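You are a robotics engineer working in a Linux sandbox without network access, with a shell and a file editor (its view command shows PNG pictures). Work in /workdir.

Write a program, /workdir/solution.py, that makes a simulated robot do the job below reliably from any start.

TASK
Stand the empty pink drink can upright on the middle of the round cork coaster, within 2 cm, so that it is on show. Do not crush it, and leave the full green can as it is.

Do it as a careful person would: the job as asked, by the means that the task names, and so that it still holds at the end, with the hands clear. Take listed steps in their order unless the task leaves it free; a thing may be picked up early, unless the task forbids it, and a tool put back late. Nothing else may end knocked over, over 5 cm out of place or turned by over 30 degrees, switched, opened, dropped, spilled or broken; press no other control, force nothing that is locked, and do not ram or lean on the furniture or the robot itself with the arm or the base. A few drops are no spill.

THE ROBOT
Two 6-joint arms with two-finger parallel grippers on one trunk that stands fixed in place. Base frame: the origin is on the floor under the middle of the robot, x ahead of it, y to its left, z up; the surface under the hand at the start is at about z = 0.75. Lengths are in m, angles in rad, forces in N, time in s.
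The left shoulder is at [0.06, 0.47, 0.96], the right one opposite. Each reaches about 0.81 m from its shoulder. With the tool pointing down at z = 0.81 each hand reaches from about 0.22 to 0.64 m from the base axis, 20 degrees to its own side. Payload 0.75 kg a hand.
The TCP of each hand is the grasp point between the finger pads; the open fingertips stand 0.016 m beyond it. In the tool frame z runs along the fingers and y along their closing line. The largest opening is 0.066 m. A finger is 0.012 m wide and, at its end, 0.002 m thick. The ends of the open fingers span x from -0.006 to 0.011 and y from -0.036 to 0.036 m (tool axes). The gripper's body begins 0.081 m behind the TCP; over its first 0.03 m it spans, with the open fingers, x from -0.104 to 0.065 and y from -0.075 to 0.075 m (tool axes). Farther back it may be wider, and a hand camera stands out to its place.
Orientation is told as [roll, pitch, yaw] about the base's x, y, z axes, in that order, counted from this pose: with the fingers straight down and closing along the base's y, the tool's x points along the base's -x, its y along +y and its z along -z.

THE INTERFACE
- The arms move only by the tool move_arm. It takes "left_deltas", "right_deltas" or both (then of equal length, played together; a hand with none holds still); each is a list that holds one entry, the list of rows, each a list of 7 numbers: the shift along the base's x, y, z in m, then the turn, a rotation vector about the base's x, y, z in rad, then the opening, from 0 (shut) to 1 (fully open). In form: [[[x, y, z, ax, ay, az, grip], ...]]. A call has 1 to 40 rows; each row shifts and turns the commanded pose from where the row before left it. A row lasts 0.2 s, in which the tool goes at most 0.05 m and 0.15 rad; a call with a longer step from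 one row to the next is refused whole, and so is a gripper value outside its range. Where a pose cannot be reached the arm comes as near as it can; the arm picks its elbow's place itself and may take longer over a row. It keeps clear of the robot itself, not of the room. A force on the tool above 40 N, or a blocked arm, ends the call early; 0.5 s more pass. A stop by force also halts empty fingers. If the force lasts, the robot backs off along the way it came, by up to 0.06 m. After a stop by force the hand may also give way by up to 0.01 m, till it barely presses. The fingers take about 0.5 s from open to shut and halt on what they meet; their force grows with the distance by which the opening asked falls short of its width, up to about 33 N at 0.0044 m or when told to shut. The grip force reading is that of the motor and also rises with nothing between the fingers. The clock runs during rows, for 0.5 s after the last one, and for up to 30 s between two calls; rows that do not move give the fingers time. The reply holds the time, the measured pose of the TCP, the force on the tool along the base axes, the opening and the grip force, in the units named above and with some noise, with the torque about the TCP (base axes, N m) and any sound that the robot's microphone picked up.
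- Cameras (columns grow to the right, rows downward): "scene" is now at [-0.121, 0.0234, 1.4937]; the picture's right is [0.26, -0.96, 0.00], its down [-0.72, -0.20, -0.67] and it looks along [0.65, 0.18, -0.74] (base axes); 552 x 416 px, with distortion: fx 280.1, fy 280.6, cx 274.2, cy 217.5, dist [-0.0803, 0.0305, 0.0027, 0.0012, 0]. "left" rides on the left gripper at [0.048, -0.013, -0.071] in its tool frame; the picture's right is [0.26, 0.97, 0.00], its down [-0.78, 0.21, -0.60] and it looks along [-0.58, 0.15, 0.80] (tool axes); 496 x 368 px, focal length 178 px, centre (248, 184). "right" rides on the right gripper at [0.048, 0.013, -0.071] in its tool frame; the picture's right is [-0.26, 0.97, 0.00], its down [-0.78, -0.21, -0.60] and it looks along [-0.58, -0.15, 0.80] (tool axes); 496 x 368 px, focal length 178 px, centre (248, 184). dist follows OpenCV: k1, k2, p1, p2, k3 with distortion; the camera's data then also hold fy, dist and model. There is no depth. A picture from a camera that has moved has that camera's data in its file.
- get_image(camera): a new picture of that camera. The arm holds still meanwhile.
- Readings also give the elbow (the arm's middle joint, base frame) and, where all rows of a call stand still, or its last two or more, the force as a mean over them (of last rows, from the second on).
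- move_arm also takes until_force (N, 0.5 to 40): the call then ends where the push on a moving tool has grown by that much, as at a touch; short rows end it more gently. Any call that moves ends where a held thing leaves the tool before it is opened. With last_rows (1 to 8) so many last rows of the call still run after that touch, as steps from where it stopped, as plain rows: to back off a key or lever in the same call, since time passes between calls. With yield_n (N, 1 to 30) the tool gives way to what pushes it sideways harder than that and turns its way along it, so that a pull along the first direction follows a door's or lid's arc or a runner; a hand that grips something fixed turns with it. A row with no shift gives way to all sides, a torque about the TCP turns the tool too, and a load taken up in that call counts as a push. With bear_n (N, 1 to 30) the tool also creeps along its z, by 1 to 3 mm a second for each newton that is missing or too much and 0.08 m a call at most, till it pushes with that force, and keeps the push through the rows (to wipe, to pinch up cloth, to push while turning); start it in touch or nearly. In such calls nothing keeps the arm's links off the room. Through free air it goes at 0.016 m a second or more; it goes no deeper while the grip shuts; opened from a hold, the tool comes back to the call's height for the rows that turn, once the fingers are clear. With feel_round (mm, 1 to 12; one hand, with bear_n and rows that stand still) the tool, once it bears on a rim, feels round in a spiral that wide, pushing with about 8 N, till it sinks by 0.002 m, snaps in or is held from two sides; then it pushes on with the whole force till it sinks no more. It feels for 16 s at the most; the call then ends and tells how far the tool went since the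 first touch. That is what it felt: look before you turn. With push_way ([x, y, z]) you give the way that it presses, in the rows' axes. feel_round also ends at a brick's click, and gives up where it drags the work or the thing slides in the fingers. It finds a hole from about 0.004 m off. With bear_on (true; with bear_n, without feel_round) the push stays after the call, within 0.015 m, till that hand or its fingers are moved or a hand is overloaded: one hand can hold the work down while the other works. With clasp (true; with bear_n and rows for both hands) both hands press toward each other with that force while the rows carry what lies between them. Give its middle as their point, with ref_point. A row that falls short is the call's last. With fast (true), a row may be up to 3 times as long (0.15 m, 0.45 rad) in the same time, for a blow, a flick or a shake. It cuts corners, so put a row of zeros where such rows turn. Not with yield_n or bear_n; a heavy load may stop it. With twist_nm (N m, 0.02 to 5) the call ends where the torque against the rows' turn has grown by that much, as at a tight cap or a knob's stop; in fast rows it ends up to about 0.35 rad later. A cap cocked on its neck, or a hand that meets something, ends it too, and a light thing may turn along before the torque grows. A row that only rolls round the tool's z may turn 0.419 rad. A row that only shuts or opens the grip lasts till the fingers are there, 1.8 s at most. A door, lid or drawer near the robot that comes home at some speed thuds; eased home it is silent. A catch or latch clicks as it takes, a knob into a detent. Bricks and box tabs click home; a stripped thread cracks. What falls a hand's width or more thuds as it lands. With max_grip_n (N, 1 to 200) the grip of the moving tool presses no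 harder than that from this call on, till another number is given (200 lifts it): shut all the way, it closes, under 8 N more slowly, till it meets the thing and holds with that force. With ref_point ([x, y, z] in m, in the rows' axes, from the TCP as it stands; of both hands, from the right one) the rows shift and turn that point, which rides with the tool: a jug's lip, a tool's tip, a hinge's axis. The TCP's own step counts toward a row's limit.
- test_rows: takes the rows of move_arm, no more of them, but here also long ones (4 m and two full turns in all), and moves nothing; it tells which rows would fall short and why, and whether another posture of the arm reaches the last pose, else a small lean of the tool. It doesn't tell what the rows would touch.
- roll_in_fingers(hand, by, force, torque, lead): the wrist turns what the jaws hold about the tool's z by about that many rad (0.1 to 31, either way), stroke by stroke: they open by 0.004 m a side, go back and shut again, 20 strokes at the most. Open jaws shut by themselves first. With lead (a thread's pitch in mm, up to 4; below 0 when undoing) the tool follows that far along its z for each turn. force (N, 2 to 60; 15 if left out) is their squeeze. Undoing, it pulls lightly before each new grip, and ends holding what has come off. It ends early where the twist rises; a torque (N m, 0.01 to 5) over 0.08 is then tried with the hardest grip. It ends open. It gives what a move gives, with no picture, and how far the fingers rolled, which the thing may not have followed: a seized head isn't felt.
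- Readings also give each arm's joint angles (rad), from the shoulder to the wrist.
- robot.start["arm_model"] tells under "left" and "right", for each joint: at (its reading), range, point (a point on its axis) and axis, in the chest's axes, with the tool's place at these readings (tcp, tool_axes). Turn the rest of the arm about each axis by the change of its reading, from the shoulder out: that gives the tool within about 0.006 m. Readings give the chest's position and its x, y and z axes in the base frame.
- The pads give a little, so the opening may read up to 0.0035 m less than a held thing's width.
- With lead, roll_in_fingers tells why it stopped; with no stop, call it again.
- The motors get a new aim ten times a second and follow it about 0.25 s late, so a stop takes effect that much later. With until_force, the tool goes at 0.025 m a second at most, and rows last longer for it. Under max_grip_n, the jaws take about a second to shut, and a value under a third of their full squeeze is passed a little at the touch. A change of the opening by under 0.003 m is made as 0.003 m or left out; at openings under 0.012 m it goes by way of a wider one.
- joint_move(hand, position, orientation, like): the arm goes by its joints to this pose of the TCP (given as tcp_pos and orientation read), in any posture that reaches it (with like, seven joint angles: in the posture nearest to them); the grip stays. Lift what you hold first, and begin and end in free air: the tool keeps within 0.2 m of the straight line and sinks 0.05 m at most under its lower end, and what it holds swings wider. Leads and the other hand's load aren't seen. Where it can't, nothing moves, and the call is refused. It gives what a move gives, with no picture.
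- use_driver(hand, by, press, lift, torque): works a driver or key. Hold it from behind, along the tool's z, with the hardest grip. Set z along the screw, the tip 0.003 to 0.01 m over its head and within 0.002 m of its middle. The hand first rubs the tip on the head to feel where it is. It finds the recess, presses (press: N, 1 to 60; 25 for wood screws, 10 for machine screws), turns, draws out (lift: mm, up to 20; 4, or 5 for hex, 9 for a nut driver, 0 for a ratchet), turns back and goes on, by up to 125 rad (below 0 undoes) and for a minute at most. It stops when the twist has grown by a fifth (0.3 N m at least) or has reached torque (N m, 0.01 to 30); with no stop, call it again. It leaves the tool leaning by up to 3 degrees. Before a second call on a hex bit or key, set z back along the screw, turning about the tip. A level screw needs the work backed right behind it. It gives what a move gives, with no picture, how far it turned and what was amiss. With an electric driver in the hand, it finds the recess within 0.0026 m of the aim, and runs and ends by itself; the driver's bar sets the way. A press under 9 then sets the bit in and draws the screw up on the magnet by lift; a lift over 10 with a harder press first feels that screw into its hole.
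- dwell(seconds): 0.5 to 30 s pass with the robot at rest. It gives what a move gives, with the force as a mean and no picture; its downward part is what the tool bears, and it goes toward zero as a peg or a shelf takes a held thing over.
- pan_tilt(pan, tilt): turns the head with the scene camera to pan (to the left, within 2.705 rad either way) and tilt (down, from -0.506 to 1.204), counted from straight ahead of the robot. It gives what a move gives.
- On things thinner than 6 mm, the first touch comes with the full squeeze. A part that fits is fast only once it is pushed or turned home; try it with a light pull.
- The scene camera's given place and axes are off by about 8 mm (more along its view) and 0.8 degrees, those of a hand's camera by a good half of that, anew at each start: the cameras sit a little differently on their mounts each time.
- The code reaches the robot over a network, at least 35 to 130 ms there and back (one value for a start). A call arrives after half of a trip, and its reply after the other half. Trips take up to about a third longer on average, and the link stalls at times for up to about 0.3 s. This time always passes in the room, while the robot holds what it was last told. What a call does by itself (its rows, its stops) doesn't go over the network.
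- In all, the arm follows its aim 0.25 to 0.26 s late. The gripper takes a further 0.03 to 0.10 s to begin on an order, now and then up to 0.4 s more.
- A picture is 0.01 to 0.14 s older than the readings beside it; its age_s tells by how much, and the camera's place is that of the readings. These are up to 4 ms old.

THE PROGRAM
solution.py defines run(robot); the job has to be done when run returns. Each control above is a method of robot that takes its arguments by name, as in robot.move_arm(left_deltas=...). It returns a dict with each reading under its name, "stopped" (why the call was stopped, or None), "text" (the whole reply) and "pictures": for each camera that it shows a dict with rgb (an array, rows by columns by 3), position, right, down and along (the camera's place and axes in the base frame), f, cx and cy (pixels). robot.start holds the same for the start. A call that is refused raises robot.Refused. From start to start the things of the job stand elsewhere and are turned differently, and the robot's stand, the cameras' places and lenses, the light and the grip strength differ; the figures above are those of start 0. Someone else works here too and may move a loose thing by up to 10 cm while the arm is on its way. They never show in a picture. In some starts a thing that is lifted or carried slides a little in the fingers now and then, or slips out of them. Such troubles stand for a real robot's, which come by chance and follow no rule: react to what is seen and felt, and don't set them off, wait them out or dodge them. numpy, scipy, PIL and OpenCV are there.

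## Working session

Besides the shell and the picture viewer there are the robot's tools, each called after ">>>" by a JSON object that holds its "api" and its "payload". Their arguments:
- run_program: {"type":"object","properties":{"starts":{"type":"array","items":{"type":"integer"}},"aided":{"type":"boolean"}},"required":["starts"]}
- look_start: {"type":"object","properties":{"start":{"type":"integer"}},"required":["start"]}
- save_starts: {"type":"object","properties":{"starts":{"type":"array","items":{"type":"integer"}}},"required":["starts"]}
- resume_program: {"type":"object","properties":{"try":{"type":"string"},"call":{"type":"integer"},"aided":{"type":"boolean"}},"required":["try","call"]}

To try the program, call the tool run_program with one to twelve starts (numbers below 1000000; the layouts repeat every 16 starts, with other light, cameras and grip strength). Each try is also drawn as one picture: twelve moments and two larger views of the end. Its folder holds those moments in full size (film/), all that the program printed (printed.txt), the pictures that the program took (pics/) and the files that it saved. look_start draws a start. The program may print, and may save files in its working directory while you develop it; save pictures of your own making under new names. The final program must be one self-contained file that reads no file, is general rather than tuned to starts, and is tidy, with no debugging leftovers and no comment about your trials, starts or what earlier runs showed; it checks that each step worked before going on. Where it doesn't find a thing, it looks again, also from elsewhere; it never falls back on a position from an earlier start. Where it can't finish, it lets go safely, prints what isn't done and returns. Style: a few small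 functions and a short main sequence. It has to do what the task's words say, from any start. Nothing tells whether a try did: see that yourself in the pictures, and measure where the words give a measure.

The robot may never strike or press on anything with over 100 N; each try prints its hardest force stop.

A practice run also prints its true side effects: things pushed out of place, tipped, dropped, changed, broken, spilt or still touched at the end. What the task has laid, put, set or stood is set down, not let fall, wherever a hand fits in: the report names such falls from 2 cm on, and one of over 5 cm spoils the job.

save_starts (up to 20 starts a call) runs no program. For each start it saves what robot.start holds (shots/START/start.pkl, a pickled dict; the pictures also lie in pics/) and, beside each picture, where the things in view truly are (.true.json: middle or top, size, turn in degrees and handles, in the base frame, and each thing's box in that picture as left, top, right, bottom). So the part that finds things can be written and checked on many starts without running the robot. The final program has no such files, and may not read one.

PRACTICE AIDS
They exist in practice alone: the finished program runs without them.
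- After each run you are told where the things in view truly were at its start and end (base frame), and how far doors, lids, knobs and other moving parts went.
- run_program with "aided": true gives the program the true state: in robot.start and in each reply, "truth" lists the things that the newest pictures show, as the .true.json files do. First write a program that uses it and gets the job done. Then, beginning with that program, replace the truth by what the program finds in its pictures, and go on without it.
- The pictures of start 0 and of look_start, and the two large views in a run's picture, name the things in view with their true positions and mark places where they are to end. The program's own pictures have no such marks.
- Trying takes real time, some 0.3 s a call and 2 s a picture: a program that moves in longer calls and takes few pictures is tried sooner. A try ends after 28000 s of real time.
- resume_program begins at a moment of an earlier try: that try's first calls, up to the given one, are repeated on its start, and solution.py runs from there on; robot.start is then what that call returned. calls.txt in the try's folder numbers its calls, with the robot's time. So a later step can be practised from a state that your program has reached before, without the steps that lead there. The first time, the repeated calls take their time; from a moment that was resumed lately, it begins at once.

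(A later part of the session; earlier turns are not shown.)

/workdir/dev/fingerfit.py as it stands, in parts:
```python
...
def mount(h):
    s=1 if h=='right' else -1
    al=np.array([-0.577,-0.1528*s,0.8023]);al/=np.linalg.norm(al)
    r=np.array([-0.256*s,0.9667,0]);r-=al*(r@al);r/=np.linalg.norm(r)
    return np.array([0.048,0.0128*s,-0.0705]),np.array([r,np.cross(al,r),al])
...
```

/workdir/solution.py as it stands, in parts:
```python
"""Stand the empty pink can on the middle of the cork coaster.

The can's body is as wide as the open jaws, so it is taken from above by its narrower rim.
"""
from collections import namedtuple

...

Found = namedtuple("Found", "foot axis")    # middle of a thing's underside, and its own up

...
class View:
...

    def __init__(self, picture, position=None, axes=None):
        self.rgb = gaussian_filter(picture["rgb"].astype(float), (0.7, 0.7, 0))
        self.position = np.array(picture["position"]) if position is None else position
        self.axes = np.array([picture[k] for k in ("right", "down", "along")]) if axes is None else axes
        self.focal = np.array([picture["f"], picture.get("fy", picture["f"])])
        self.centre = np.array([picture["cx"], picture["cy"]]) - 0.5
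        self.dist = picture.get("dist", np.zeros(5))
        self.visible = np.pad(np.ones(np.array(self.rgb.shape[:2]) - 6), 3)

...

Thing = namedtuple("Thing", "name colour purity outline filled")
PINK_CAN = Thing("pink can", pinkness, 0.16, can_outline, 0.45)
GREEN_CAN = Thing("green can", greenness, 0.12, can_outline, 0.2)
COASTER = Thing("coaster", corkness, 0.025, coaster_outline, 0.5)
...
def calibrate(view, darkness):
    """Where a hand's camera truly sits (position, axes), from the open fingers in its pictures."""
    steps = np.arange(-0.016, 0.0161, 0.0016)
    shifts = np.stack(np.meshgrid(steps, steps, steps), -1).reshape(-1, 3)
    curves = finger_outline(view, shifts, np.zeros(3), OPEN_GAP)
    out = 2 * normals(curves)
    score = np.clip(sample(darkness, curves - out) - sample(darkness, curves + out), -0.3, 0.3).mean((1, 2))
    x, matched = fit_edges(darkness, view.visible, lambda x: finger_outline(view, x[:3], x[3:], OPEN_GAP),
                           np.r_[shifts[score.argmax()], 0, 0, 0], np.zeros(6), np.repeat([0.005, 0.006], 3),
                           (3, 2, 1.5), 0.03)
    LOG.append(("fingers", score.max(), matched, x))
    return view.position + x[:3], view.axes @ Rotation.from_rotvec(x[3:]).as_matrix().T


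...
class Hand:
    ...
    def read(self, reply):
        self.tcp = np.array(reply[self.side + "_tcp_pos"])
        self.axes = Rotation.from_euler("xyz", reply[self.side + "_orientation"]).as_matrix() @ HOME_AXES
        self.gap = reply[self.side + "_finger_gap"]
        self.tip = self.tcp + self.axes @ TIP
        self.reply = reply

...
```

```bash
cd /workdir; cat > dev/main.py <<'E'
"""Stand the empty pink can on the middle of the cork coaster.

The can is barely narrower than the open jaws and its tapered neck gives no hold. So each hand
camera is calibrated on its own fingers and steers them down either side of the can's wall.
"""
from collections import namedtuple

import cv2
import numpy as np
from scipy.ndimage import gaussian_filter, map_coordinates
from scipy.optimize import least_squares
from scipy.spatial.transform import Rotation

DESK = 0.75
UP = np.array([0.0, 0.0, 1.0])
CAN_RADIUS, CAN_HEIGHT = 0.033, 0.115
CAN_PRINT = (0.004, 0.102)          # heights between which a can's wall is coloured
COASTER_RADIUS, COASTER_HEIGHT = 0.05, 0.006

SHOULDER = {"left": np.array([0.06, 0.47]), "right": np.array([0.06, -0.47])}
TOOL_DOWN = np.diag([-1.0, 1.0, -1.0])
WRIST_REACH, WRIST_TO_TIP = 0.565, 0.218
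LEAN_RANGE = (0.15, 0.7)            # outward lean of the tool, which lengthens the reach
OPEN_GAP = 0.066
TIP = np.array([0.002, 0.0, 0.018])     # middle between the fingertips, in tool axes
# Corners of the +y finger's outline, in tool axes with the jaws shut.
FINGER = np.array([[0.0152, 0.0156, -0.0188], [0.0069, 0.0009, 0.0187],
                   [-0.0028, 0.0002, 0.0171], [-0.0221, 0.0054, -0.0389]])

GRIP_FORCE = 4.0                    # holds the empty can without denting it
GRIP_DEPTH = 0.032                  # fingertips below the can's top
CARRY_HEIGHT = 0.02                 # clears flat things; the can would not fall far
TOLERANCE = 0.011                   # accepted distance from the coaster's middle

Pose = namedtuple("Pose", "foot axis")      # middle of a thing's underside, and its own up
Thing = namedtuple("Thing", "name colour purity outline")


class Setback(Exception):
    """A step did not work; the hand lets go and the job starts again with a new look."""


def unit(v):
    return v / np.linalg.norm(v, axis=-1, keepdims=True)


def apart(a, b):
    """Distance along the desk."""
    return np.linalg.norm(a[..., :2] - b[..., :2], axis=-1)


# ---------------------------------------------------------------------------- seeing

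class View:
    """A picture, its camera, and which of its pixels are not hidden."""

    def __init__(self, picture, position=None, axes=None):
        self.rgb = gaussian_filter(picture["rgb"].astype(float), (0.7, 0.7, 0))
        self.position = np.array(picture["position"]) if position is None else position
        self.axes = np.array([picture[k] for k in ("right", "down", "along")]) if axes is None else axes
        self.focal = np.array([picture["f"], picture.get("fy", picture["f"])])
        self.centre = np.array([picture["cx"], picture["cy"]]) - 0.5
        self.dist = picture.get("dist", np.zeros(5))
        self.visible = np.pad(np.ones(np.array(self.rgb.shape[:2]) - 6), 3)

    def project(self, points):
        q = (points - self.position) @ self.axes.T
        x, y = np.moveaxis(q[..., :2] / np.maximum(q[..., 2:], 1e-3), -1, 0)
        k1, k2, p1, p2, k3 = self.dist
        r2 = x * x + y * y
        k = 1 + r2 * (k1 + r2 * (k2 + r2 * k3))
        bent = [x * k + 2 * p1 * x * y + p2 * (r2 + 2 * x * x), y * k + 2 * p2 * x * y + p1 * (r2 + 2 * y * y)]
        return np.stack(bent, -1) * self.focal + self.centre

    def hide(self, pixels, margin):
        hull = [cv2.convexHull(np.clip(pixels, -3000, 3000).round().astype(np.int32).reshape(-1, 2))]
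        cv2.fillPoly(self.visible, hull, 0)
        cv2.polylines(self.visible, hull, True, 0, 2 * margin)

    def hide_can(self, can):
        rings = [circle(can.foot + h * can.axis, can.axis, CAN_RADIUS) for h in (0, CAN_HEIGHT - 0.005)]
        self.hide(self.project(np.array(rings)), 2)


def circle(middle, axis, radius):
    """Four arcs of points round an axis, anticlockwise seen from its end."""
    first = unit(np.cross([0, 1, 0], axis))
    angle = np.linspace(0, 2 * np.pi, 64, endpoint=False).reshape(4, 16, 1)
    return middle[..., None, None, :] + radius * (np.cos(angle) * first + np.sin(angle) * np.cross(axis, first))


def coaster_outline(view, foot, axis):
    return view.project(circle(foot + 0.8 * COASTER_HEIGHT * axis, axis, COASTER_RADIUS))[..., ::-1, :]


def can_outline(view, foot, axis):
    """Border of a can's coloured wall in the picture: upper arc, side, lower arc, side."""
    foot = foot[..., None, None, :]
    towards = view.position - foot
    towards = towards - (towards @ axis)[..., None] * axis
    distance = np.linalg.norm(towards, axis=-1, keepdims=True)
    t, one = np.linspace(-0.95, 0.95, 16), np.ones(16)
    angle = np.array([t, one, -t, -one])[..., None] * np.arccos(np.minimum(CAN_RADIUS / distance, 0.99))
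    height = np.interp(np.array([one, -t, -one, t]), [-1, 1], CAN_PRINT)[..., None]
    radial = (np.cos(angle) * towards + np.sin(angle) * np.cross(axis, towards)) / distance
    return view.project(foot + CAN_RADIUS * radial + height * axis)


def finger_outline(view, shift, turn):
    """Edges of the open fingers in a view given in tool axes, with its camera shifted and turned."""
    corners = FINGER + [0, OPEN_GAP / 2, 0]
    t = np.linspace(0.1, 0.97, 12)[:, None]
    edges = np.array([a + t * (b - a) for a, b in zip(corners[1:], corners[:-1])])[:, ::-1]
    edges = np.concatenate([edges, edges[:, ::-1] * [1, -1, 1]])
    rays = edges - view.position - shift[..., None, None, :]
    return view.project(view.position + rays @ Rotation.from_rotvec(turn).as_matrix())


PINK_CAN = Thing("pink can", lambda r, g, b: np.minimum(r + b - 2 * g, 1.5 * (r - g)), 0.16, can_outline)
GREEN_CAN = Thing("green can", lambda r, g, b: 2 * (g - np.maximum(r, b)), 0.1, can_outline)
COASTER = Thing("coaster", lambda r, g, b: np.minimum(r - b, 2 * (g - b)) * r / 400, 0.025, coaster_outline)


def sample(image, pixels):
    return map_coordinates(image, [pixels[..., 1], pixels[..., 0]], order=1)


def outward(curves):
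    along = unit(np.gradient(curves, axis=-2) + 1e-9)
    return np.stack([along[..., 1], -along[..., 0]], -1)


def fit_edges(image, visible, outline, guess, prior, spread, reaches, contrast):
    """Adjust parameters until outline(parameters) lies on edges that are bright on the inside.

    Returns them, with the share of the visible outline that found its edge.
    """
    for reach in reaches:
        curves = outline(guess)
        pixels, out = curves.reshape(-1, 1, 2), outward(curves).reshape(-1, 1, 2)
        probes = pixels + np.arange(-reach, reach + 0.1, 0.2)[:, None] * out
        step = (sample(image, probes - out) - sample(image, probes + out)) * (sample(visible, probes) > 0.99)
        edges = probes[np.arange(len(probes)), step.argmax(1)]
        seen = sample(visible, pixels[:, 0]) > 0.99
        good = seen & (step.max(1) > contrast)

        def misses(x):
            return ((outline(x).reshape(-1, 2) - edges) * out[:, 0]).sum(1)[good]

        guess = least_squares(lambda x: np.r_[2 * misses(x), (x - prior) / spread], guess, x_scale=spread,
                              loss="soft_l1" if reach > 3 else "cauchy").x
    return guess, np.sum(np.abs(misses(guess)) < 1) / max(seen.sum(), 0.3 * len(seen))


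def calibrate(view, darkness):
    """Where a hand's camera truly sits in tool axes (position, axes), from the open fingers."""
    steps = np.arange(-0.016, 0.0161, 0.0016)
    shifts = np.stack(np.meshgrid(steps, steps, steps), -1).reshape(-1, 3)
    curves = finger_outline(view, shifts, np.zeros(3))
    out = 2 * outward(curves)
    score = np.clip(sample(darkness, curves - out) - sample(darkness, curves + out), -0.3, 0.3).mean((1, 2))
    x, matched = fit_edges(darkness, view.visible, lambda x: finger_outline(view, x[:3], x[3:]),
                           np.r_[shifts[score.argmax()], 0, 0, 0], np.zeros(6), np.repeat([0.005, 0.006], 3),
                           (3, 2, 1.5), 0.03)
    LOG.append('cal %.2f %s' % (matched, mm(x[:3])))  #D
    return view.position + x[:3], view.axes @ Rotation.from_rotvec(x[3:]).as_matrix().T


def search(view, thing, feet, axis):
    """Of the given places, that where the thing's outline has most of its colour inside and least outside."""
    colour = thing.colour(*np.moveaxis(view.rgb, -1, 0))
    mask = (colour > np.maximum(thing.purity * view.rgb.sum(2), 18)).astype(float)
    curves = thing.outline(view, feet, axis)
    size = curves.std((1, 2)).mean(-1)[:, None, None, None]
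    pixels, out = curves[:, :, 1::2], outward(curves)[:, :, 1::2] * size
    seen = sample(view.visible, pixels)
    fit = sum(sample(mask, pixels - k * out) - sample(mask, pixels + k * out) for k in (0.2, 0.5)) / 2
    score = (fit * seen).mean((1, 2)) / np.maximum(seen.mean((1, 2)), 0.4)
    return feet[score.argmax()], score.max(), colour


def grid(middle, xs, ys, zs=(0,)):
    return middle + np.stack(np.meshgrid(xs, ys, zs), -1).reshape(-1, 3)


def find(view, thing):
    """A thing that stands anywhere on the desk, roughly; None if this view doesn't show it."""
    feet = grid(DESK * UP, np.arange(0.2, 0.75, 0.008), np.arange(-0.6, 0.6, 0.008))
    foot, score, colour = search(view, thing, feet, UP)
    if thing is GREEN_CAN:          # its label breaks up the outline
        LOG.append('green %.2f' % score)  #D
        return Pose(foot, UP) if score > 0.25 else None
    xy, matched = fit_edges(colour, view.visible, lambda x: thing.outline(view, np.r_[x, DESK], UP),
                            foot[:2], foot[:2], np.full(2, 0.02), (3, 2), 5)
    LOG.append('%s %.2f %.2f' % (thing.name, score, matched))  #D
    return Pose(np.r_[xy, DESK], UP) if score > 0.35 and matched > 0.5 else None


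def measure(view, thing, expected, within, sink=0.0):
    """The exact pose of a thing near where it is expected, or up to `sink` lower; None if not seen."""
    steps = np.arange(-within, within + 1e-6, 0.005)
    feet = grid(expected.foot, steps, steps, -np.arange(0, sink + 1e-6, 0.005))
    foot, score, colour = search(view, thing, feet, expected.axis)
    guess = np.r_[foot, expected.axis[:2] / expected.axis[2]]
    x, matched = fit_edges(colour, view.visible, lambda x: thing.outline(view, x[:3], unit(np.r_[x[3:], 1])),
                           guess, guess, np.array([0.03, 0.03, 0.012, 0.06, 0.06]), (10, 6, 4, 2, 2), 5)
    LOG.append('%s %.2f %.2f' % (thing.name, score, matched))  #D
    return Pose(x[:3], unit(np.r_[x[3:], 1])) if score > 0.3 and matched > 0.6 else None


# ---------------------------------------------------------------------------- moving

def turn_between(a, b):
    return Rotation.from_matrix(b @ a.T).as_rotvec()


def tilting(a, b):
    """The shortest rotation that takes direction a to direction b."""
    return Rotation.align_vectors([b], [a])[0].as_matrix()


class Hand:
    """One arm with its gripper and camera. Places are those of the point between the fingertips."""

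    def __init__(self, robot, side):
        self.robot, self.side, self.shoulder = robot, side, SHOULDER[side]
        self.opening, self.finger_pictures = 1.0, []
        self.read(robot.start)
        picture = robot.start["pictures"][side]
        given = View(picture)
        self.given_mount = self.mount = (given.position - self.tcp) @ self.axes, given.axes @ self.axes
        self.view(picture)

    def read(self, reply):
        self.tcp = np.array(reply[self.side + "_tcp_pos"])
        self.axes = Rotation.from_euler("xyz", reply[self.side + "_orientation"]).as_matrix() @ TOOL_DOWN
        self.tip = self.tcp + self.axes @ TIP
        self.gap = reply[self.side + "_finger_gap"]
        self.reply = reply  #D

    def view(self, picture):
        if self.gap > OPEN_GAP - 0.0007 and self.opening == 1:
            given = View(picture, *self.given_mount)
            self.finger_pictures.append(-np.log(given.rgb.mean(2) + 10))
            self.mount = calibrate(given, np.mean(self.finger_pictures, 0))
        view = View(picture, self.tcp + self.axes @ self.mount[0], self.mount[1] @ self.axes.T)
        for side in (1, -1):
            corners = view.project(self.tcp + (FINGER + [0, self.gap / 2, 0]) * [1, side, 1] @ self.axes.T)
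            corners[[0, 3]] += 3 * (corners[[0, 3]] - corners[[1, 2]])
            view.hide(corners, 3)
        return view

    def look(self):
        return self.view(self.robot.get_image(camera=self.side)["pictures"][self.side])

    def step(self, shift=np.zeros(3), turn=np.zeros(3), pace=0.03, **options):
        count = int(np.clip(np.ceil(max(np.linalg.norm(shift) / pace, np.linalg.norm(turn) / 0.12)), 1, 39))
        rows = np.array([[*shift / count, *turn / count, self.opening]] * count + [[0] * 6 + [self.opening]])
        reply = self.robot.move_arm(**{self.side + "_deltas": [rows.tolist()]}, **options)
        self.read(reply)
        if reply["stopped"]:
            raise Setback(reply["stopped"])

    def go(self, tip, axes, pace=0.03, within=0.004, tries=3):
        """Move to a pose, and again by what the joints' friction has left of the way."""
        for _ in range(tries):
            self.step(tip - axes @ TIP - self.tcp, turn_between(self.axes, axes), pace)
            if np.linalg.norm(tip - self.tip) < within and np.linalg.norm(turn_between(self.axes, axes)) < 0.02:
                break

    def set_jaws(self, opening):
        self.opening = opening
        self.step(max_grip_n=GRIP_FORCE)
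        self.step()

    def facing(self, point, lean):
        """Tool axes with the jaws closing across the line from the shoulder, leaning outward."""
        away = point[:2] - self.shoulder
        return Rotation.from_euler("yz", [-lean, np.arctan2(away[1], away[0])]).as_matrix() @ TOOL_DOWN

    def lean_for(self, *points):
        beyond = max(apart(point, self.shoulder) for point in points) - WRIST_REACH
        return np.clip(np.arcsin(np.clip(beyond / WRIST_TO_TIP, 0, 1)), *LEAN_RANGE)

    def park(self):
        """Go to this arm's own side, high over the cans and out of the head camera's way."""
        home = np.array([0.29, 0.85 * self.shoulder[1], DESK + 0.24])
        if np.linalg.norm(home - self.tip) > 0.03:
            self.go(home, self.facing(home, 0), tries=1)


# ---------------------------------------------------------------------------- the job

def views(robot, hands):
    """Views of the desk, one after another for as long as they are asked for."""
    for pan in (0.0, 0.4, -0.4):
        robot.pan_tilt(pan=pan, tilt=0.95)
        yield View(robot.get_image(camera="scene")["pictures"]["scene"])
    for hand in hands:
        yield hand.look()


def survey(robot, hands):
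    """Find the pink can, the coaster and, if it is there, the green can."""
    can = coaster = green = None
    for view in views(robot, hands):
        can_here = find(view, PINK_CAN)
        if can_here:
            view.hide_can(can_here)
        can, coaster, green = can or can_here, coaster or find(view, COASTER), green or find(view, GREEN_CAN)
        note('survey', can=can, coaster=coaster, green=green)  #D
        if can and coaster and green:
            break
    if not (can and coaster):
        raise Setback("no standing pink can was found" if coaster else "the coaster was not found")
    return can, coaster, green


def plan(hands, can, coaster):
    """The hand to use and, if it can't well reach the coaster, a spot where the other takes over."""
    def strain(hand, *points):
        return max(apart(point, hand.shoulder) for point in points)

    choices = [(strain(hand, can.foot, coaster.foot), hand, None) for hand in hands]
    for spot in np.linspace(can.foot, coaster.foot, 20):
        if apart(spot, coaster.foot) > COASTER_RADIUS + CAN_RADIUS + 0.015 and apart(spot, can.foot) > 0.04:
            for hand, other in (hands, hands[::-1]):
                worst = max(strain(hand, can.foot, spot), strain(other, spot, coaster.foot), 0.61)
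                choices.append((worst + 0.05, hand, spot))
    return min(choices, key=lambda choice: choice[0])[1:]


def straddle(hand, can, goal):
    """Bring the open fingers down on both sides of the can's wall, looking before each step."""
    # Height of the fingertips over the can's top, and the sideways miss allowed before going lower.
    stages = [(0.07, 0.03), (0.035, 0.006), (0.012, 0.002), (-0.002, 0.0007), (-0.017, 0.002), (-GRIP_DEPTH, 0.002)]
    stage = 0
    for _ in range(20):
        height, allowed = stages[stage]
        axes = tilting(UP, can.axis) @ hand.facing(can.foot, hand.lean_for(can.foot, goal))
        behind = max(height - 0.03, 0) * axes[:, 0]         # from behind, the wall is seen better
        hand.go(can.foot + (CAN_HEIGHT + height) * can.axis + behind, axes, 0.03 if height > 0.02 else 0.004,
                within=allowed, tries=1 if stage == 0 else 3 if height > -0.01 else 1)
        before, can = can, measure(hand.look(), PINK_CAN, can, 0.14)
        note('straddle %d' % stage, hand, can=can)  #D
        if can is None or apart(can.foot, before.foot) > (0.06 if height > 0.02 else 0.015):
            raise Setback("the can is no longer where it was")
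        miss = (can.foot + CAN_HEIGHT * can.axis - hand.tip) @ hand.axes[:, 1]
        if abs(miss) < allowed:
            stage += 1
            if stage == len(stages):
                return can
    raise Setback("the fingers could not be lined up with the can")


def depth(hand, can):
    """How far below the can's top the fingertips are."""
    return CAN_HEIGHT - (hand.tip - can.foot) @ can.axis


def move_can(hand, can, foot, pace, **accuracy):
    """Move the held can upright to a new place; return where it is then seen, and that view."""
    held = Pose((can.foot - hand.tip) @ hand.axes, can.axis @ hand.axes)
    upright = tilting(can.axis, hand.vertical) @ hand.axes
    swing = hand.facing(foot, 0) @ hand.facing(can.foot, 0).T
    axes = swing @ upright
    hand.go(foot - axes @ held.foot, axes, pace, **accuracy)
    view = hand.look()
    can = measure(view, PINK_CAN, Pose(hand.tip + hand.axes @ held.foot, hand.axes @ held.axis), 0.01, 0.025)
    note('held', hand, can=can, aim=Pose(foot, hand.vertical))  #D
    if can is None or hand.gap < 0.055:
        raise Setback("the can has slipped out of the fingers")
    view.hide_can(can)
    return can, view


def next_stop(start, goal, green):
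    """The next point on the way, which bends round the green can."""
    way = (goal - start) * [1, 1, 0]
    stop = start + way * min(1, 0.05 / max(np.linalg.norm(way), 1e-6))
    if green and apart(stop, green.foot) < min(0.1, apart(goal, green.foot)):
        stop = stop + unit((stop - green.foot) * [1, 1, 0]) * (0.1 - apart(stop, green.foot))
    return stop


def carry(hand, can, coaster, spot, green):
    """Carry the held can low over the desk and lower it onto the coaster, or onto the given spot."""
    desk, hand.vertical = can.foot[2], can.axis
    can, view = move_can(hand, can, can.foot + CARRY_HEIGHT * UP, 0.006)
    for _ in range(20):
        seen = measure(view, COASTER, Pose(np.r_[coaster.foot[:2], desk], hand.vertical), 0.14)
        note('coaster', coaster=seen)  #D
        if seen and apart(seen.foot, can.foot) < 0.12:
            desk = seen.foot[2]
        coaster = seen or coaster
        goal = coaster.foot if spot is None else spot
        if apart(can.foot, goal) < 0.005:
            break
        stop = next_stop(can.foot, goal, green)
        can, view = move_can(hand, can, np.r_[stop[:2], desk + CARRY_HEIGHT], 0.012, tries=2)
    rest = np.r_[goal[:2], desk + (COASTER_HEIGHT if spot is None else 0)]
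    can, view = move_can(hand, can, rest + 0.006 * UP, 0.004, within=0.002)
    can, view = move_can(hand, can, rest - 0.002 * UP, 0.002, within=0.002, tries=2)
    return can


def let_go(hand):
    """Open the jaws and draw them straight up, clear of the cans."""
    hand.set_jaws(1.0)
    note('opened', hand)  #D
    tip, axes = hand.tip, hand.axes
    for rise in (0.015, 0.06):
        hand.go(tip + rise * UP, axes, 0.006, tries=2)
        note('risen', hand)  #D


def run(robot):
    hands = [Hand(robot, side) for side in SHOULDER]
    trouble = "the can is not on the coaster"
    for _ in range(6):
        hand = None
        try:
            for each in hands:
                each.park()
            can, coaster, green = survey(robot, hands)
            if apart(can.foot, coaster.foot) < TOLERANCE:
                print("The pink can stands on the middle of the coaster.")
                return
            hand, spot = plan(hands, can, coaster)
            print('PLAN', hand.side, spot)  #D
            can = straddle(hand, can, coaster.foot if spot is None else spot)
            hand.set_jaws(0.0)
            can = measure(hand.look(), PINK_CAN, can, 0.01)
            note('shut', hand, can=can)  #D
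            carry(hand, can, coaster, spot, green)
        except Setback as setback:
            trouble = str(setback)
            print('SETBACK', trouble)  #D
        if hand:
            let_go(hand)
    print("Not done:", trouble)
E
cat > dev/debug.py <<'E'


LOG = []
def mm(v): return str(np.round(np.array(v)*1e3,1).tolist()).replace(', ',' ')
def note(tag, hand=None, **poses):
    o=tag
    for k,p in poses.items():
        if p is None: o+=f' {k}=None';continue
        o+=f' {k}={mm(p.foot)}'
        if p.axis is not UP and k!='aim': o+='/'+mm(np.degrees(p.axis[:2])/1e3)
        if hand and k=='can':
            r=p.foot+CAN_HEIGHT*p.axis-hand.tip;d=r@p.axis;r=r-d*p.axis
            o+=' off(x %.1f y %.1f d %.1f)'%(r@unit(np.cross(hand.axes[:,1],-p.axis))*1e3,r@hand.axes[:,1]*1e3,d*1e3)
    if hand:
        o+=' gap %.1f/%.1f F%s t%.0f'%(hand.gap*1e3,hand.reply[hand.side+'_gripper_force'],str([round(f) for f in hand.reply[hand.side+'_wrist_force']]).replace(', ',' '),hand.reply['clock'])
        for t in hand.reply.get('truth',[]):
            if t['name']=='empty drink can': o+=' TRUE%s %d'%(mm(t['centre']).replace('.0',''),t['tilt'])
    print(o,'|',';'.join(LOG));LOG.clear()
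_run=run
def run(robot):
    import io,contextlib,sys
    buf=io.StringIO()
    try:
        with contextlib.redirect_stdout(buf): _run(robot)
    finally:
        open('log.txt','w').write(buf.getvalue())
        print('\n'.join(l[:150] for l in buf.getvalue().splitlines() if l.startswith(('PLAN','SETBACK','The','Not'))))
E
cat > dev/build.sh <<'E'
#!/bin/sh
cd /workdir
if [ "$1" = final ]; then grep -v '  #D$' dev/main.py > solution.py; else cat dev/main.py dev/debug.py $1 > solution.py; fi
python3 -c "import ast;ast.parse(open('solution.py').read())"
E
chmod +x dev/build.sh; dev/build.sh
cat > dev/test_scene.py <<'E'
import sys,pickle,json,glob,time
exec(open('dev/main.py').read()+open('dev/debug.py').read())
for d in sorted(glob.glob('shots/*'),key=lambda p:int(p[6:])):
    st=pickle.load(open(d+'/start.pkl','rb'));v=View(st['pictures']['scene']);th={}
    for c in['scene','left','right']:
        for t in json.load(open(f'{d}/pics/000_{c}.true.json'))['things']:
            if 'centre' in t: th[t['name']]=np.array(t['centre'])
    o=d;t0=time.time()
    for T,n in[(PINK_CAN,'empty drink can'),(COASTER,'coaster'),(GREEN_CAN,'drink can')]:
        LOG.clear();f=find(v,T)
        o+=f' | {None if f is None else mm((f.foot-th[n])[:2]) if n in th else "?"} {LOG[0][-9:]}'
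    class R: start=st
    LOG.clear();Hand(R,'right');print(o,LOG,'%.1fs'%(time.time()-t0))
E
python3 dev/test_scene.py
```

```text
shots/0 | [6.7 25.6] 0.69 0.81 | [5.4 21.3] 1.00 0.95 | [17.0 18.0] reen 0.61 ['cal 0.42 [4.0 13.3 2.0]'] 0.6s
shots/1 | [-17.6 6.3] 0.68 0.86 | [-18.4 4.0] 1.00 0.95 | ? reen 0.60 ['cal 0.40 [14.5 -13.2 12.1]'] 0.6s
shots/2 | [10.9 -7.9] 0.70 0.86 | [13.0 -3.8] 0.97 1.00 | [17.0 -14.0] reen 0.65 ['cal 0.53 [-6.6 20.1 -13.9]'] 0.6s
shots/3 | [-2.4 -3.1] 0.62 0.84 | [-4.8 -2.1] 0.98 1.00 | [9.0 -8.0] reen 0.63 ['cal 0.36 [5.4 -10.1 9.3]'] 0.6s
shots/4 | [-9.8 -5.9] 0.64 0.86 | [-16.8 -9.7] 1.00 0.92 | [1.0 -6.0] reen 0.60 ['cal 0.46 [-1.3 -8.8 -2.6]'] 0.6s
shots/5 | [-0.9 18.1] 0.75 0.86 | [-6.3 16.5] 0.99 1.00 | [12.0 8.0] reen 0.57 ['cal 0.46 [4.1 -16.0 -13.6]'] 0.5s
shots/6 | [16.0 8.3] 0.72 0.91 | [8.6 10.2] 1.00 1.00 | ? reen 0.62 ['cal 0.44 [9.9 12.8 18.8]'] 0.6s
shots/7 | [11.7 -18.7] 0.67 0.84 | [8.3 -16.6] 0.99 1.00 | [25.0 -32.0] reen 0.54 ['cal 0.53 [13.3 4.7 14.6]'] 0.6s
shots/8 | [-4.6 -3.4] 0.63 0.83 | [-6.9 -0.3] 1.00 1.00 | [7.0 -13.0] reen 0.63 ['cal 0.47 [-17.7 -0.2 -5.4]'] 0.6s
shots/9 | [-1.2 -10.3] 0.67 0.77 | [-7.3 -11.7] 1.00 0.98 | [9.0 -15.0] reen 0.66 ['cal 0.39 [9.0 -7.5 17.3]'] 0.6s
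shots/10 | [-2.8 -12.2] 0.70 0.84 | [-5.8 -11.1] 1.00 1.00 | [5.0 -22.0] reen 0.62 ['cal 0.38 [-10.1 -14.5 0.3]'] 0.6s
shots/11 | [16.6 12.4] 0.73 0.91 | [13.2 16.8] 0.99 1.00 | [23.0 3.0] reen 0.60 ['cal 0.31 [8.5 5.9 -3.2]'] 0.6s
shots/12 | [11.7 -7.9] 0.70 0.83 | [7.3 -6.9] 0.99 1.00 | [25.0 -15.0] reen 0.62 ['cal 0.32 [-16.1 -1.0 14.5]'] 0.6s
shots/13 | [11.9 2.5] 0.71 0.83 | [10.8 1.3] 0.99 1.00 | [30.0 -8.0] reen 0.59 ['cal 0.40 [-9.2 -17.9 9.1]'] 0.6s
shots/14 | [12.9 -6.2] 0.69 0.84 | [10.3 -6.1] 1.00 1.00 | [25.0 -14.0] reen 0.56 ['cal 0.44 [7.4 1.7 2.2]'] 0.6s
shots/15 | [5.8 -3.0] 0.74 0.84 | [3.8 -0.1] 0.99 1.00 | [17.0 -9.0] reen 0.65 ['cal 0.57 [-3.0 4.7 0.4]'] 0.6s
```

```bash
cd /workdir; sed -i 's/for a, b in zip(corners\[1:\], corners\[:-1\])\])\[:, ::-1\]/for a, b in zip(corners[1:], corners[:-1])])/; s/t = np.linspace(0.1, 0.97, 12)/t = np.linspace(0.04, 0.94, 12)/' dev/main.py; python3 dev/test_scene.py | grep -o "cal.*" | head -6; dev/build.sh
```

```text
cal 0.94 [0.0 -1.7 -2.6]'] 0.6s
cal 0.94 [0.4 -3.5 -2.6]'] 0.5s
cal 0.92 [3.1 4.3 4.4]'] 0.5s
cal 0.97 [0.7 5.2 2.1]'] 0.6s
cal 0.94 [-0.9 4.8 3.8]'] 0.6s
cal 0.96 [3.6 2.1 -7.4]'] 0.6s
```

>>> {"api": "run_program", "payload": {"starts": [0], "aided": true}}

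```text
start 0: the program ran to its end; ended at 71 s after 67 calls; force stops 0; side effects: none; picture: runs/006_start0/film.png
truly, at the start (base frame, m): empty drink can middle [0.374, -0.145, 0.807], turned -16.0 degrees; coaster top [0.361, 0.087, 0.756], turned 117.0 degrees; coaster middle [0.361, 0.087, 0.753], turned 117.0 degrees; drink can middle [0.415, -0.25, 0.807], turned -90.0 degrees; buckle watch strap middle [0.573, 0.118, 0.752], turned to 0.9 degrees (shut -20.0, open 75.0); smart watch middle [0.575, 0.065, 0.755], turned 2.0 degrees; pen middle [0.533, 0.0, 0.755], turned -88.0 degrees; blue phone middle [0.572, 0.255, 0.754], turned 11.0 degrees; long watch strap middle [0.577, 0.0, 0.752], turned to 0.8 degrees (shut -20.0, open 75.0); earbud case lid middle [0.555, -0.15, 0.771], turned to -0.0 degrees (shut 0.0, open 105.0); earbud case middle [0.555, -0.15, 0.758], turned -98.0 degrees; red usb stick middle [0.565, -0.226, 0.754], turned 45.0 degrees; control key middle [0.659, -0.048, 0.776], slid to -0.0 (shut 0.0, open 0.004); system key middle [0.658, -0.071, 0.776], slid to -0.0 (shut 0.0, open 0.004); paint brush middle [0.567, -0.365, 0.758], turned -99.0 degrees; shift key middle [0.677, -0.058, 0.776], slid to -0.0 (shut 0.0, open 0.004)
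truly, at the end (base frame, m): empty drink can middle [0.357, 0.087, 0.813], turned -7.0 degrees; coaster top [0.361, 0.087, 0.756], turned 117.0 degrees; drink can middle [0.415, -0.25, 0.807], turned -90.0 degrees; desk lamp middle [0.496, 0.642, 0.955], turned 85.0 degrees; blue pencil middle [0.579, 0.549, 0.819], turned -86.0 degrees; yellow pencil middle [0.592, 0.548, 0.828], turned -86.0 degrees; pen pot middle [0.578, 0.535, 0.799], turned -90.0 degrees; socket block switch middle [0.328, -0.7, 0.791], turned to 7.0 degrees (shut -7.0, open 7.0); paint brush middle [0.567, -0.365, 0.758], turned -99.0 degrees; desk lamp switch middle [0.435, 0.69, 0.772], slid to -0.0 (shut 0.0, open 0.002); blue phone middle [0.572, 0.255, 0.754], turned 11.0 degrees; coaster middle [0.361, 0.087, 0.753], turned 117.0 degrees; mouse dock plug middle [0.484, -0.7, 0.805], turned -90.0 degrees; red usb stick middle [0.565, -0.226, 0.754], turned 45.0 degrees; mouse dock lead middle [0.553, -0.607, 0.763]; second control key middle [0.648, -0.309, 0.776], slid to -0.0 (shut 0.0, open 0.004)
truly, parts that move: buckle watch strap turns from -20 (shut) to 75 (open) degrees: 0.9 at the start, 0.9 to 0.9 on the way, 0.9 at the end; long watch strap turns from -20 (shut) to 75 (open) degrees: 0.8 at the start, 0.8 to 0.8 on the way, 0.8 at the end; earbud case lid turns from 0 (shut) to 105 (open) degrees: -0 at the start, -0 to -0 on the way, -0 at the end; control key slides from 0 (shut) to 4 (open) mm: -0 at the start, -0 to -0 on the way, -0 at the end; system key slides from 0 (shut) to 4 (open) mm: -0 at the start, -0 to -0 on the way, -0 at the end; shift key slides from 0 (shut) to 4 (open) mm: -0 at the start, -0 to -0 on the way, -0 at the end; second alt key slides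 from 0 (shut) to 4 (open) mm: -0 at the start, -0 to -0 on the way, -0 at the end; desk lamp switch slides from 0 (shut) to 2 (open) mm: -0 at the start, -0 to -0 on the way, -0 at the end
PLAN right None
The pink can stands on the middle of the coaster.
```

```bash
cd /workdir; cat runs/006_start0/log.txt
```

```text
survey can=[382.9 -124.0 750.0] coaster=[368.6 103.2 750.0] green=[432.0 -232.0 750.0] | cal 0.96 [-3.2 0.9 -0.3];cal 0.94 [0.0 -1.7 -2.6];pink can 0.67 0.84;coaster 1.00 0.78;green 0.62
PLAN right None
straddle 0 can=[365.4 -143.9 749.0]/[3.3 -3.1] off(x -17.9 y -14.2 d -54.8) gap 66.1/0.0 F[-7 -10 0] t10 TRUE[374 -145 807] 0 | cal 0.94 [0.1 -2.0 -2.6];pink can 0.65 0.88
straddle 1 can=[368.1 -143.3 752.4]/[3.3 -3.3] off(x -5.8 y -4.5 d -29.4) gap 66.1/0.1 F[-9 -8 1] t11 TRUE[374 -145 807] 0 | cal 0.99 [0.0 -1.8 -2.5];pink can 0.65 0.89
straddle 2 can=[369.7 -144.0 752.2]/[3.3 -3.2] off(x 0.3 y -2.3 d -11.8) gap 66.1/0.0 F[-10 -8 2] t13 TRUE[374 -145 807] 0 | cal 0.99 [0.1 -1.8 -2.5];pink can 0.69 0.91
straddle 2 can=[370.6 -144.0 752.4]/[3.1 -3.4] off(x -0.3 y 0.7 d -9.5) gap 66.1/0.0 F[1 1 -2] t16 TRUE[374 -145 807] 0 | cal 1.00 [0.2 -1.8 -2.4];pink can 0.65 0.89
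straddle 3 can=[372.1 -145.6 752.0]/[2.9 -3.3] off(x -2.4 y -2.2 d 4.8) gap 66.1/0.1 F[-6 -6 0] t20 TRUE[374 -145 807] 0 | cal 1.00 [0.2 -1.8 -2.4];pink can 0.72 0.91
straddle 3 can=[371.8 -145.2 752.3]/[3.0 -3.2] off(x 0.3 y 0.9 d 2.9) gap 66.1/0.1 F[-1 0 -1] t23 TRUE[374 -145 807] 0 | cal 1.00 [0.1 -1.8 -2.4];pink can 0.67 0.89
straddle 3 can=[372.0 -145.4 751.4]/[3.1 -3.2] off(x -1.6 y -0.9 d 3.0) gap 66.1/0.0 F[-2 -3 -4] t26 TRUE[374 -145 807] 0 | cal 1.00 [0.1 -1.8 -2.4];pink can 0.70 0.89
straddle 3 can=[372.0 -144.9 752.0]/[3.1 -3.3] off(x 1.7 y 0.6 d 1.2) gap 66.1/0.2 F[2 3 0] t30 TRUE[374 -145 807] 0 | cal 1.00 [0.1 -1.7 -2.4];pink can 0.66 0.90
straddle 4 can=[372.7 -145.9 751.6]/[3.0 -3.1] off(x 3.7 y -0.2 d 7.3) gap 66.1/0.0 F[-2 -3 3] t32 TRUE[374 -145 807] 0 | cal 1.00 [0.2 -1.8 -2.4];pink can 0.67 0.90
straddle 5 can=[374.1 -146.4 751.8]/[2.6 -3.3] off(x -1.6 y -0.1 d 32.0) gap 66.1/0.0 F[2 0 6] t34 TRUE[373 -144 807] 0 | cal 1.00 [0.1 -1.8 -2.4];pink can 0.91 0.94
shut can=[374.4 -145.9 750.8]/[2.6 -3.1] off(x -2.5 y -0.1 d 31.3) gap 64.8/4.7 F[-5 -3 2] t37 TRUE[373 -143 808] 0 | pink can 0.89 0.98
held can=[379.7 -141.8 773.5]/[-0.2 -5.5] off(x -3.3 y 0.1 d 33.7) aim=[374.4 -145.9 770.8] gap 64.4/3.6 F[-1 -1 -10] t40 TRUE[376 -142 830] 4 | pink can 0.89 0.96
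coaster coaster=[381.9 99.9 753.6]/[4.0 -3.6] | coaster 0.67 0.78
held can=[379.3 -91.4 770.9]/[3.1 -2.7] off(x -3.4 y 0.1 d 33.6) aim=[380.2 -91.8 770.8] gap 64.4/3.4 F[-10 -11 0] t43 TRUE[380 -90 827] 0 | pink can 0.90 0.98
coaster coaster=[373.8 95.9 752.7]/[4.3 -3.4] | coaster 0.77 0.99
held can=[378.6 -42.5 770.4]/[3.1 -3.0] off(x -3.6 y 0.1 d 33.3) aim=[377.9 -41.4 770.8] gap 64.4/3.4 F[-10 -13 -1] t45 TRUE[378 -41 826] 1 | pink can 0.90 0.98
coaster coaster=[369.0 90.0 754.5]/[4.1 -3.1] | coaster 1.00 1.00
held can=[374.6 6.0 770.3]/[2.9 -2.5] off(x -3.7 y 0.0 d 33.1) aim=[375.0 7.3 770.8] gap 64.4/3.5 F[-12 -16 0] t47 TRUE[374 8 826] 1 | pink can 0.90 0.96
coaster coaster=[364.3 85.9 755.1]/[4.0 -2.1] | coaster 1.00 1.00
held can=[370.0 57.7 774.0]/[2.7 -2.9] off(x -3.5 y 0.1 d 33.5) aim=[368.2 55.6 775.1] gap 64.4/3.7 F[-12 -20 -1] t49 TRUE[370 59 830] 2 | pink can 0.90 0.96
coaster coaster=[359.6 85.7 752.9]/[3.5 -2.3] | coaster 0.85 0.96
held can=[359.0 84.9 771.7]/[2.9 -3.1] off(x -3.7 y 0.2 d 33.2) aim=[359.6 85.7 772.9] gap 64.4/3.4 F[-13 -21 -2] t50 TRUE[359 86 827] 2 | pink can 0.88 0.98
coaster coaster=[357.6 85.3 750.2]/[4.0 -2.9] | coaster 0.66 1.00
held can=[357.1 84.6 760.3]/[2.5 -2.9] off(x -3.5 y 0.1 d 33.6) aim=[357.6 85.3 762.2] gap 64.4/3.6 F[2 5 3] t54 TRUE[356 86 816] 2 | pink can 0.89 0.98
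held can=[357.0 84.7 758.5]/[4.3 -1.8] off(x -3.8 y 0.2 d 35.2) aim=[357.6 85.3 754.2] gap 64.3/2.7 F[2 3 8] t57 TRUE[357 87 814] 1 | pink can 0.86 0.98
opened gap 66.1/0.0 F[2 2 5] t59 TRUE[357 87 814] 0 | 
risen gap 66.1/0.1 F[-2 -3 -5] t62 TRUE[357 87 813] 0 | 
risen gap 66.1/0.0 F[16 26 1] t65 TRUE[357 87 813] 0 | 
survey can=[371.2 104.9 750.0] coaster=[369.2 104.7 750.0] green=[432.0 -232.0 750.0] | pink can 0.60 0.81;coaster 0.87 0.93;green 0.63
The pink can stands on the middle of the coaster.
```

```bash
cd /workdir; cat > dev/exp5.py <<'E'

def _run(robot):
    hands = [Hand(robot, side) for side in SHOULDER]
    for e in hands: e.park()
    can, coaster, green = survey(robot, hands)
    hand, spot = plan(hands, can, coaster)
    for off in (0.002,0.0035,-0.005):
        can = straddle(hand, can, coaster.foot)
        let_go(hand)
        can = measure(hand.look(), PINK_CAN, can, 0.03)
        axes = hand.axes
        base = can.foot+off*axes[:,1]
        for h in (0.01,0,-0.008,-0.017,-0.032):
            try: hand.go(base+(CAN_HEIGHT+h)*can.axis,axes,0.004,0.001,3 if h>-0.001 else 1)
            except Setback as s: print('SETBACK',s)
            note('OFF %g %g'%(off,h),hand,can=measure(hand.look(), PINK_CAN, can, 0.02))
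        let_go(hand)
        can = measure(hand.look(), PINK_CAN, can, 0.03)
    can = straddle(hand, can, coaster.foot)
    for f in (2,4,6,8,11,15,20,30):
        hand.opening=0;hand.step(max_grip_n=f);hand.step();hand.read(robot.dwell(seconds=1))
        note('FORCE %g'%f,hand,can=measure(hand.look(), PINK_CAN, can, 0.02));print([l for l in hand.reply['text'].splitlines() if 'sound' in l or 'hear' in l])
    let_go(hand);hand.look()
E
dev/build.sh dev/exp5.py
```

```text
(no output)
```

>>> {"api": "run_program", "payload": {"starts": [8], "aided": true}}

```text
start 8: the program crashed; ended at 12 s after 8 calls; force stops 0; side effects: none; picture: runs/007_start8/film.png
truly, at the start (base frame, m): empty drink can middle [0.36, 0.046, 0.807], turned -170.0 degrees; coaster top [0.472, 0.247, 0.756], turned -19.0 degrees; drink can middle [0.465, -0.155, 0.807], turned -90.0 degrees; coaster middle [0.472, 0.247, 0.753], turned -19.0 degrees; desk lamp middle [0.546, 0.692, 0.955], turned 85.0 degrees; blue pencil middle [0.629, 0.599, 0.819], turned -86.0 degrees; blue phone middle [0.622, 0.305, 0.754], turned 11.0 degrees; yellow pencil middle [0.642, 0.598, 0.828], turned -86.0 degrees; pen pot middle [0.628, 0.585, 0.799], turned -90.0 degrees; pen middle [0.583, 0.05, 0.755], turned -88.0 degrees; earbud case lid middle [0.605, -0.1, 0.771], turned to -0.0 degrees (shut 0.0, open 105.0); earbud case middle [0.605, -0.1, 0.758], turned -98.0 degrees; desk lamp switch middle [0.486, 0.74, 0.772], slid to -0.0 (shut 0.0, open 0.002); long watch strap middle [0.627, 0.05, 0.752], turned to 0.8 degrees (shut -20.0, open 75.0); buckle watch strap middle [0.623, 0.168, 0.752], turned to 0.9 degrees (shut -20.0, open 75.0); smart watch middle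 [0.625, 0.115, 0.755], turned 2.0 degrees
truly, at the end (base frame, m): empty drink can middle [0.396, 0.111, 0.807], turned -170.0 degrees; coaster top [0.472, 0.247, 0.756], turned -19.0 degrees; drink can middle [0.465, -0.155, 0.807], turned -90.0 degrees; coaster middle [0.472, 0.247, 0.753], turned -19.0 degrees; pen middle [0.583, 0.05, 0.755], turned -88.0 degrees; long watch strap middle [0.627, 0.05, 0.752], turned to 0.8 degrees (shut -20.0, open 75.0); smart watch middle [0.625, 0.115, 0.755], turned 2.0 degrees; earbud case lid middle [0.605, -0.1, 0.771], turned to -0.0 degrees (shut 0.0, open 105.0); earbud case middle [0.605, -0.1, 0.758], turned -98.0 degrees; buckle watch strap middle [0.623, 0.168, 0.752], turned to 0.9 degrees (shut -20.0, open 75.0); socket block switch middle [0.378, -0.65, 0.791], turned to 7.0 degrees (shut -7.0, open 7.0); red usb stick middle [0.615, -0.176, 0.754], turned 45.0 degrees; control key middle [0.709, 0.002, 0.776], slid to -0.0 (shut 0.0, open 0.004); mouse dock plug middle [0.534, -0.65, 0.805], turned -90.0 degrees; blue phone middle [0.622, 0.305, 0.754], turned 11.0 degrees; shift key middle [0.727, -0.008, 0.776], slid to -0.0 (shut 0.0, open 0.004)
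truly, parts that move: earbud case lid turns from 0 (shut) to 105 (open) degrees: -0 at the start, -0 to -0 on the way, -0 at the end; desk lamp switch slides from 0 (shut) to 2 (open) mm: -0 at the start, -0 to -0 on the way, -0 at the end; long watch strap turns from -20 (shut) to 75 (open) degrees: 0.8 at the start, 0.8 to 0.8 on the way, 0.8 at the end; buckle watch strap turns from -20 (shut) to 75 (open) degrees: 0.9 at the start, 0.9 to 0.9 on the way, 0.9 at the end; socket block switch turns from -7 (shut) to 7 (open) degrees: 7 at the start, 7 to 7 on the way, 7 at the end; control key slides from 0 (shut) to 4 (open) mm: -0 at the start, -0 to -0 on the way, -0 at the end; system key slides from 0 (shut) to 4 (open) mm: -0 at the start, -0 to -0 on the way, -0 at the end; alt key slides from 0 (shut) to 4 (open) mm: -0 at the start, -0 to -0 on the way, -0 at the end

Traceback (most recent call last):
  File "solution.py", line 465, in run
    with contextlib.redirect_stdout(buf): _run(robot)
                                          ~~~~^^^^^^^
  File "solution.py", line 476, in _run
    can = straddle(hand, can, coaster.foot)
  File "solution.py", line 347, in straddle
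    raise Setback("the can is no longer where it was")
<run_path>.Setback: the can is no longer where it was
```

```bash
cd /workdir; grep -E "OFF|FORCE|SETB|^\['" runs/007_start8/log.txt | sed -E 's/can=\[[^]]*\]//; s/\|.*//'; grep -c straddle runs/007_start8/log.txt
```

```text
2
```

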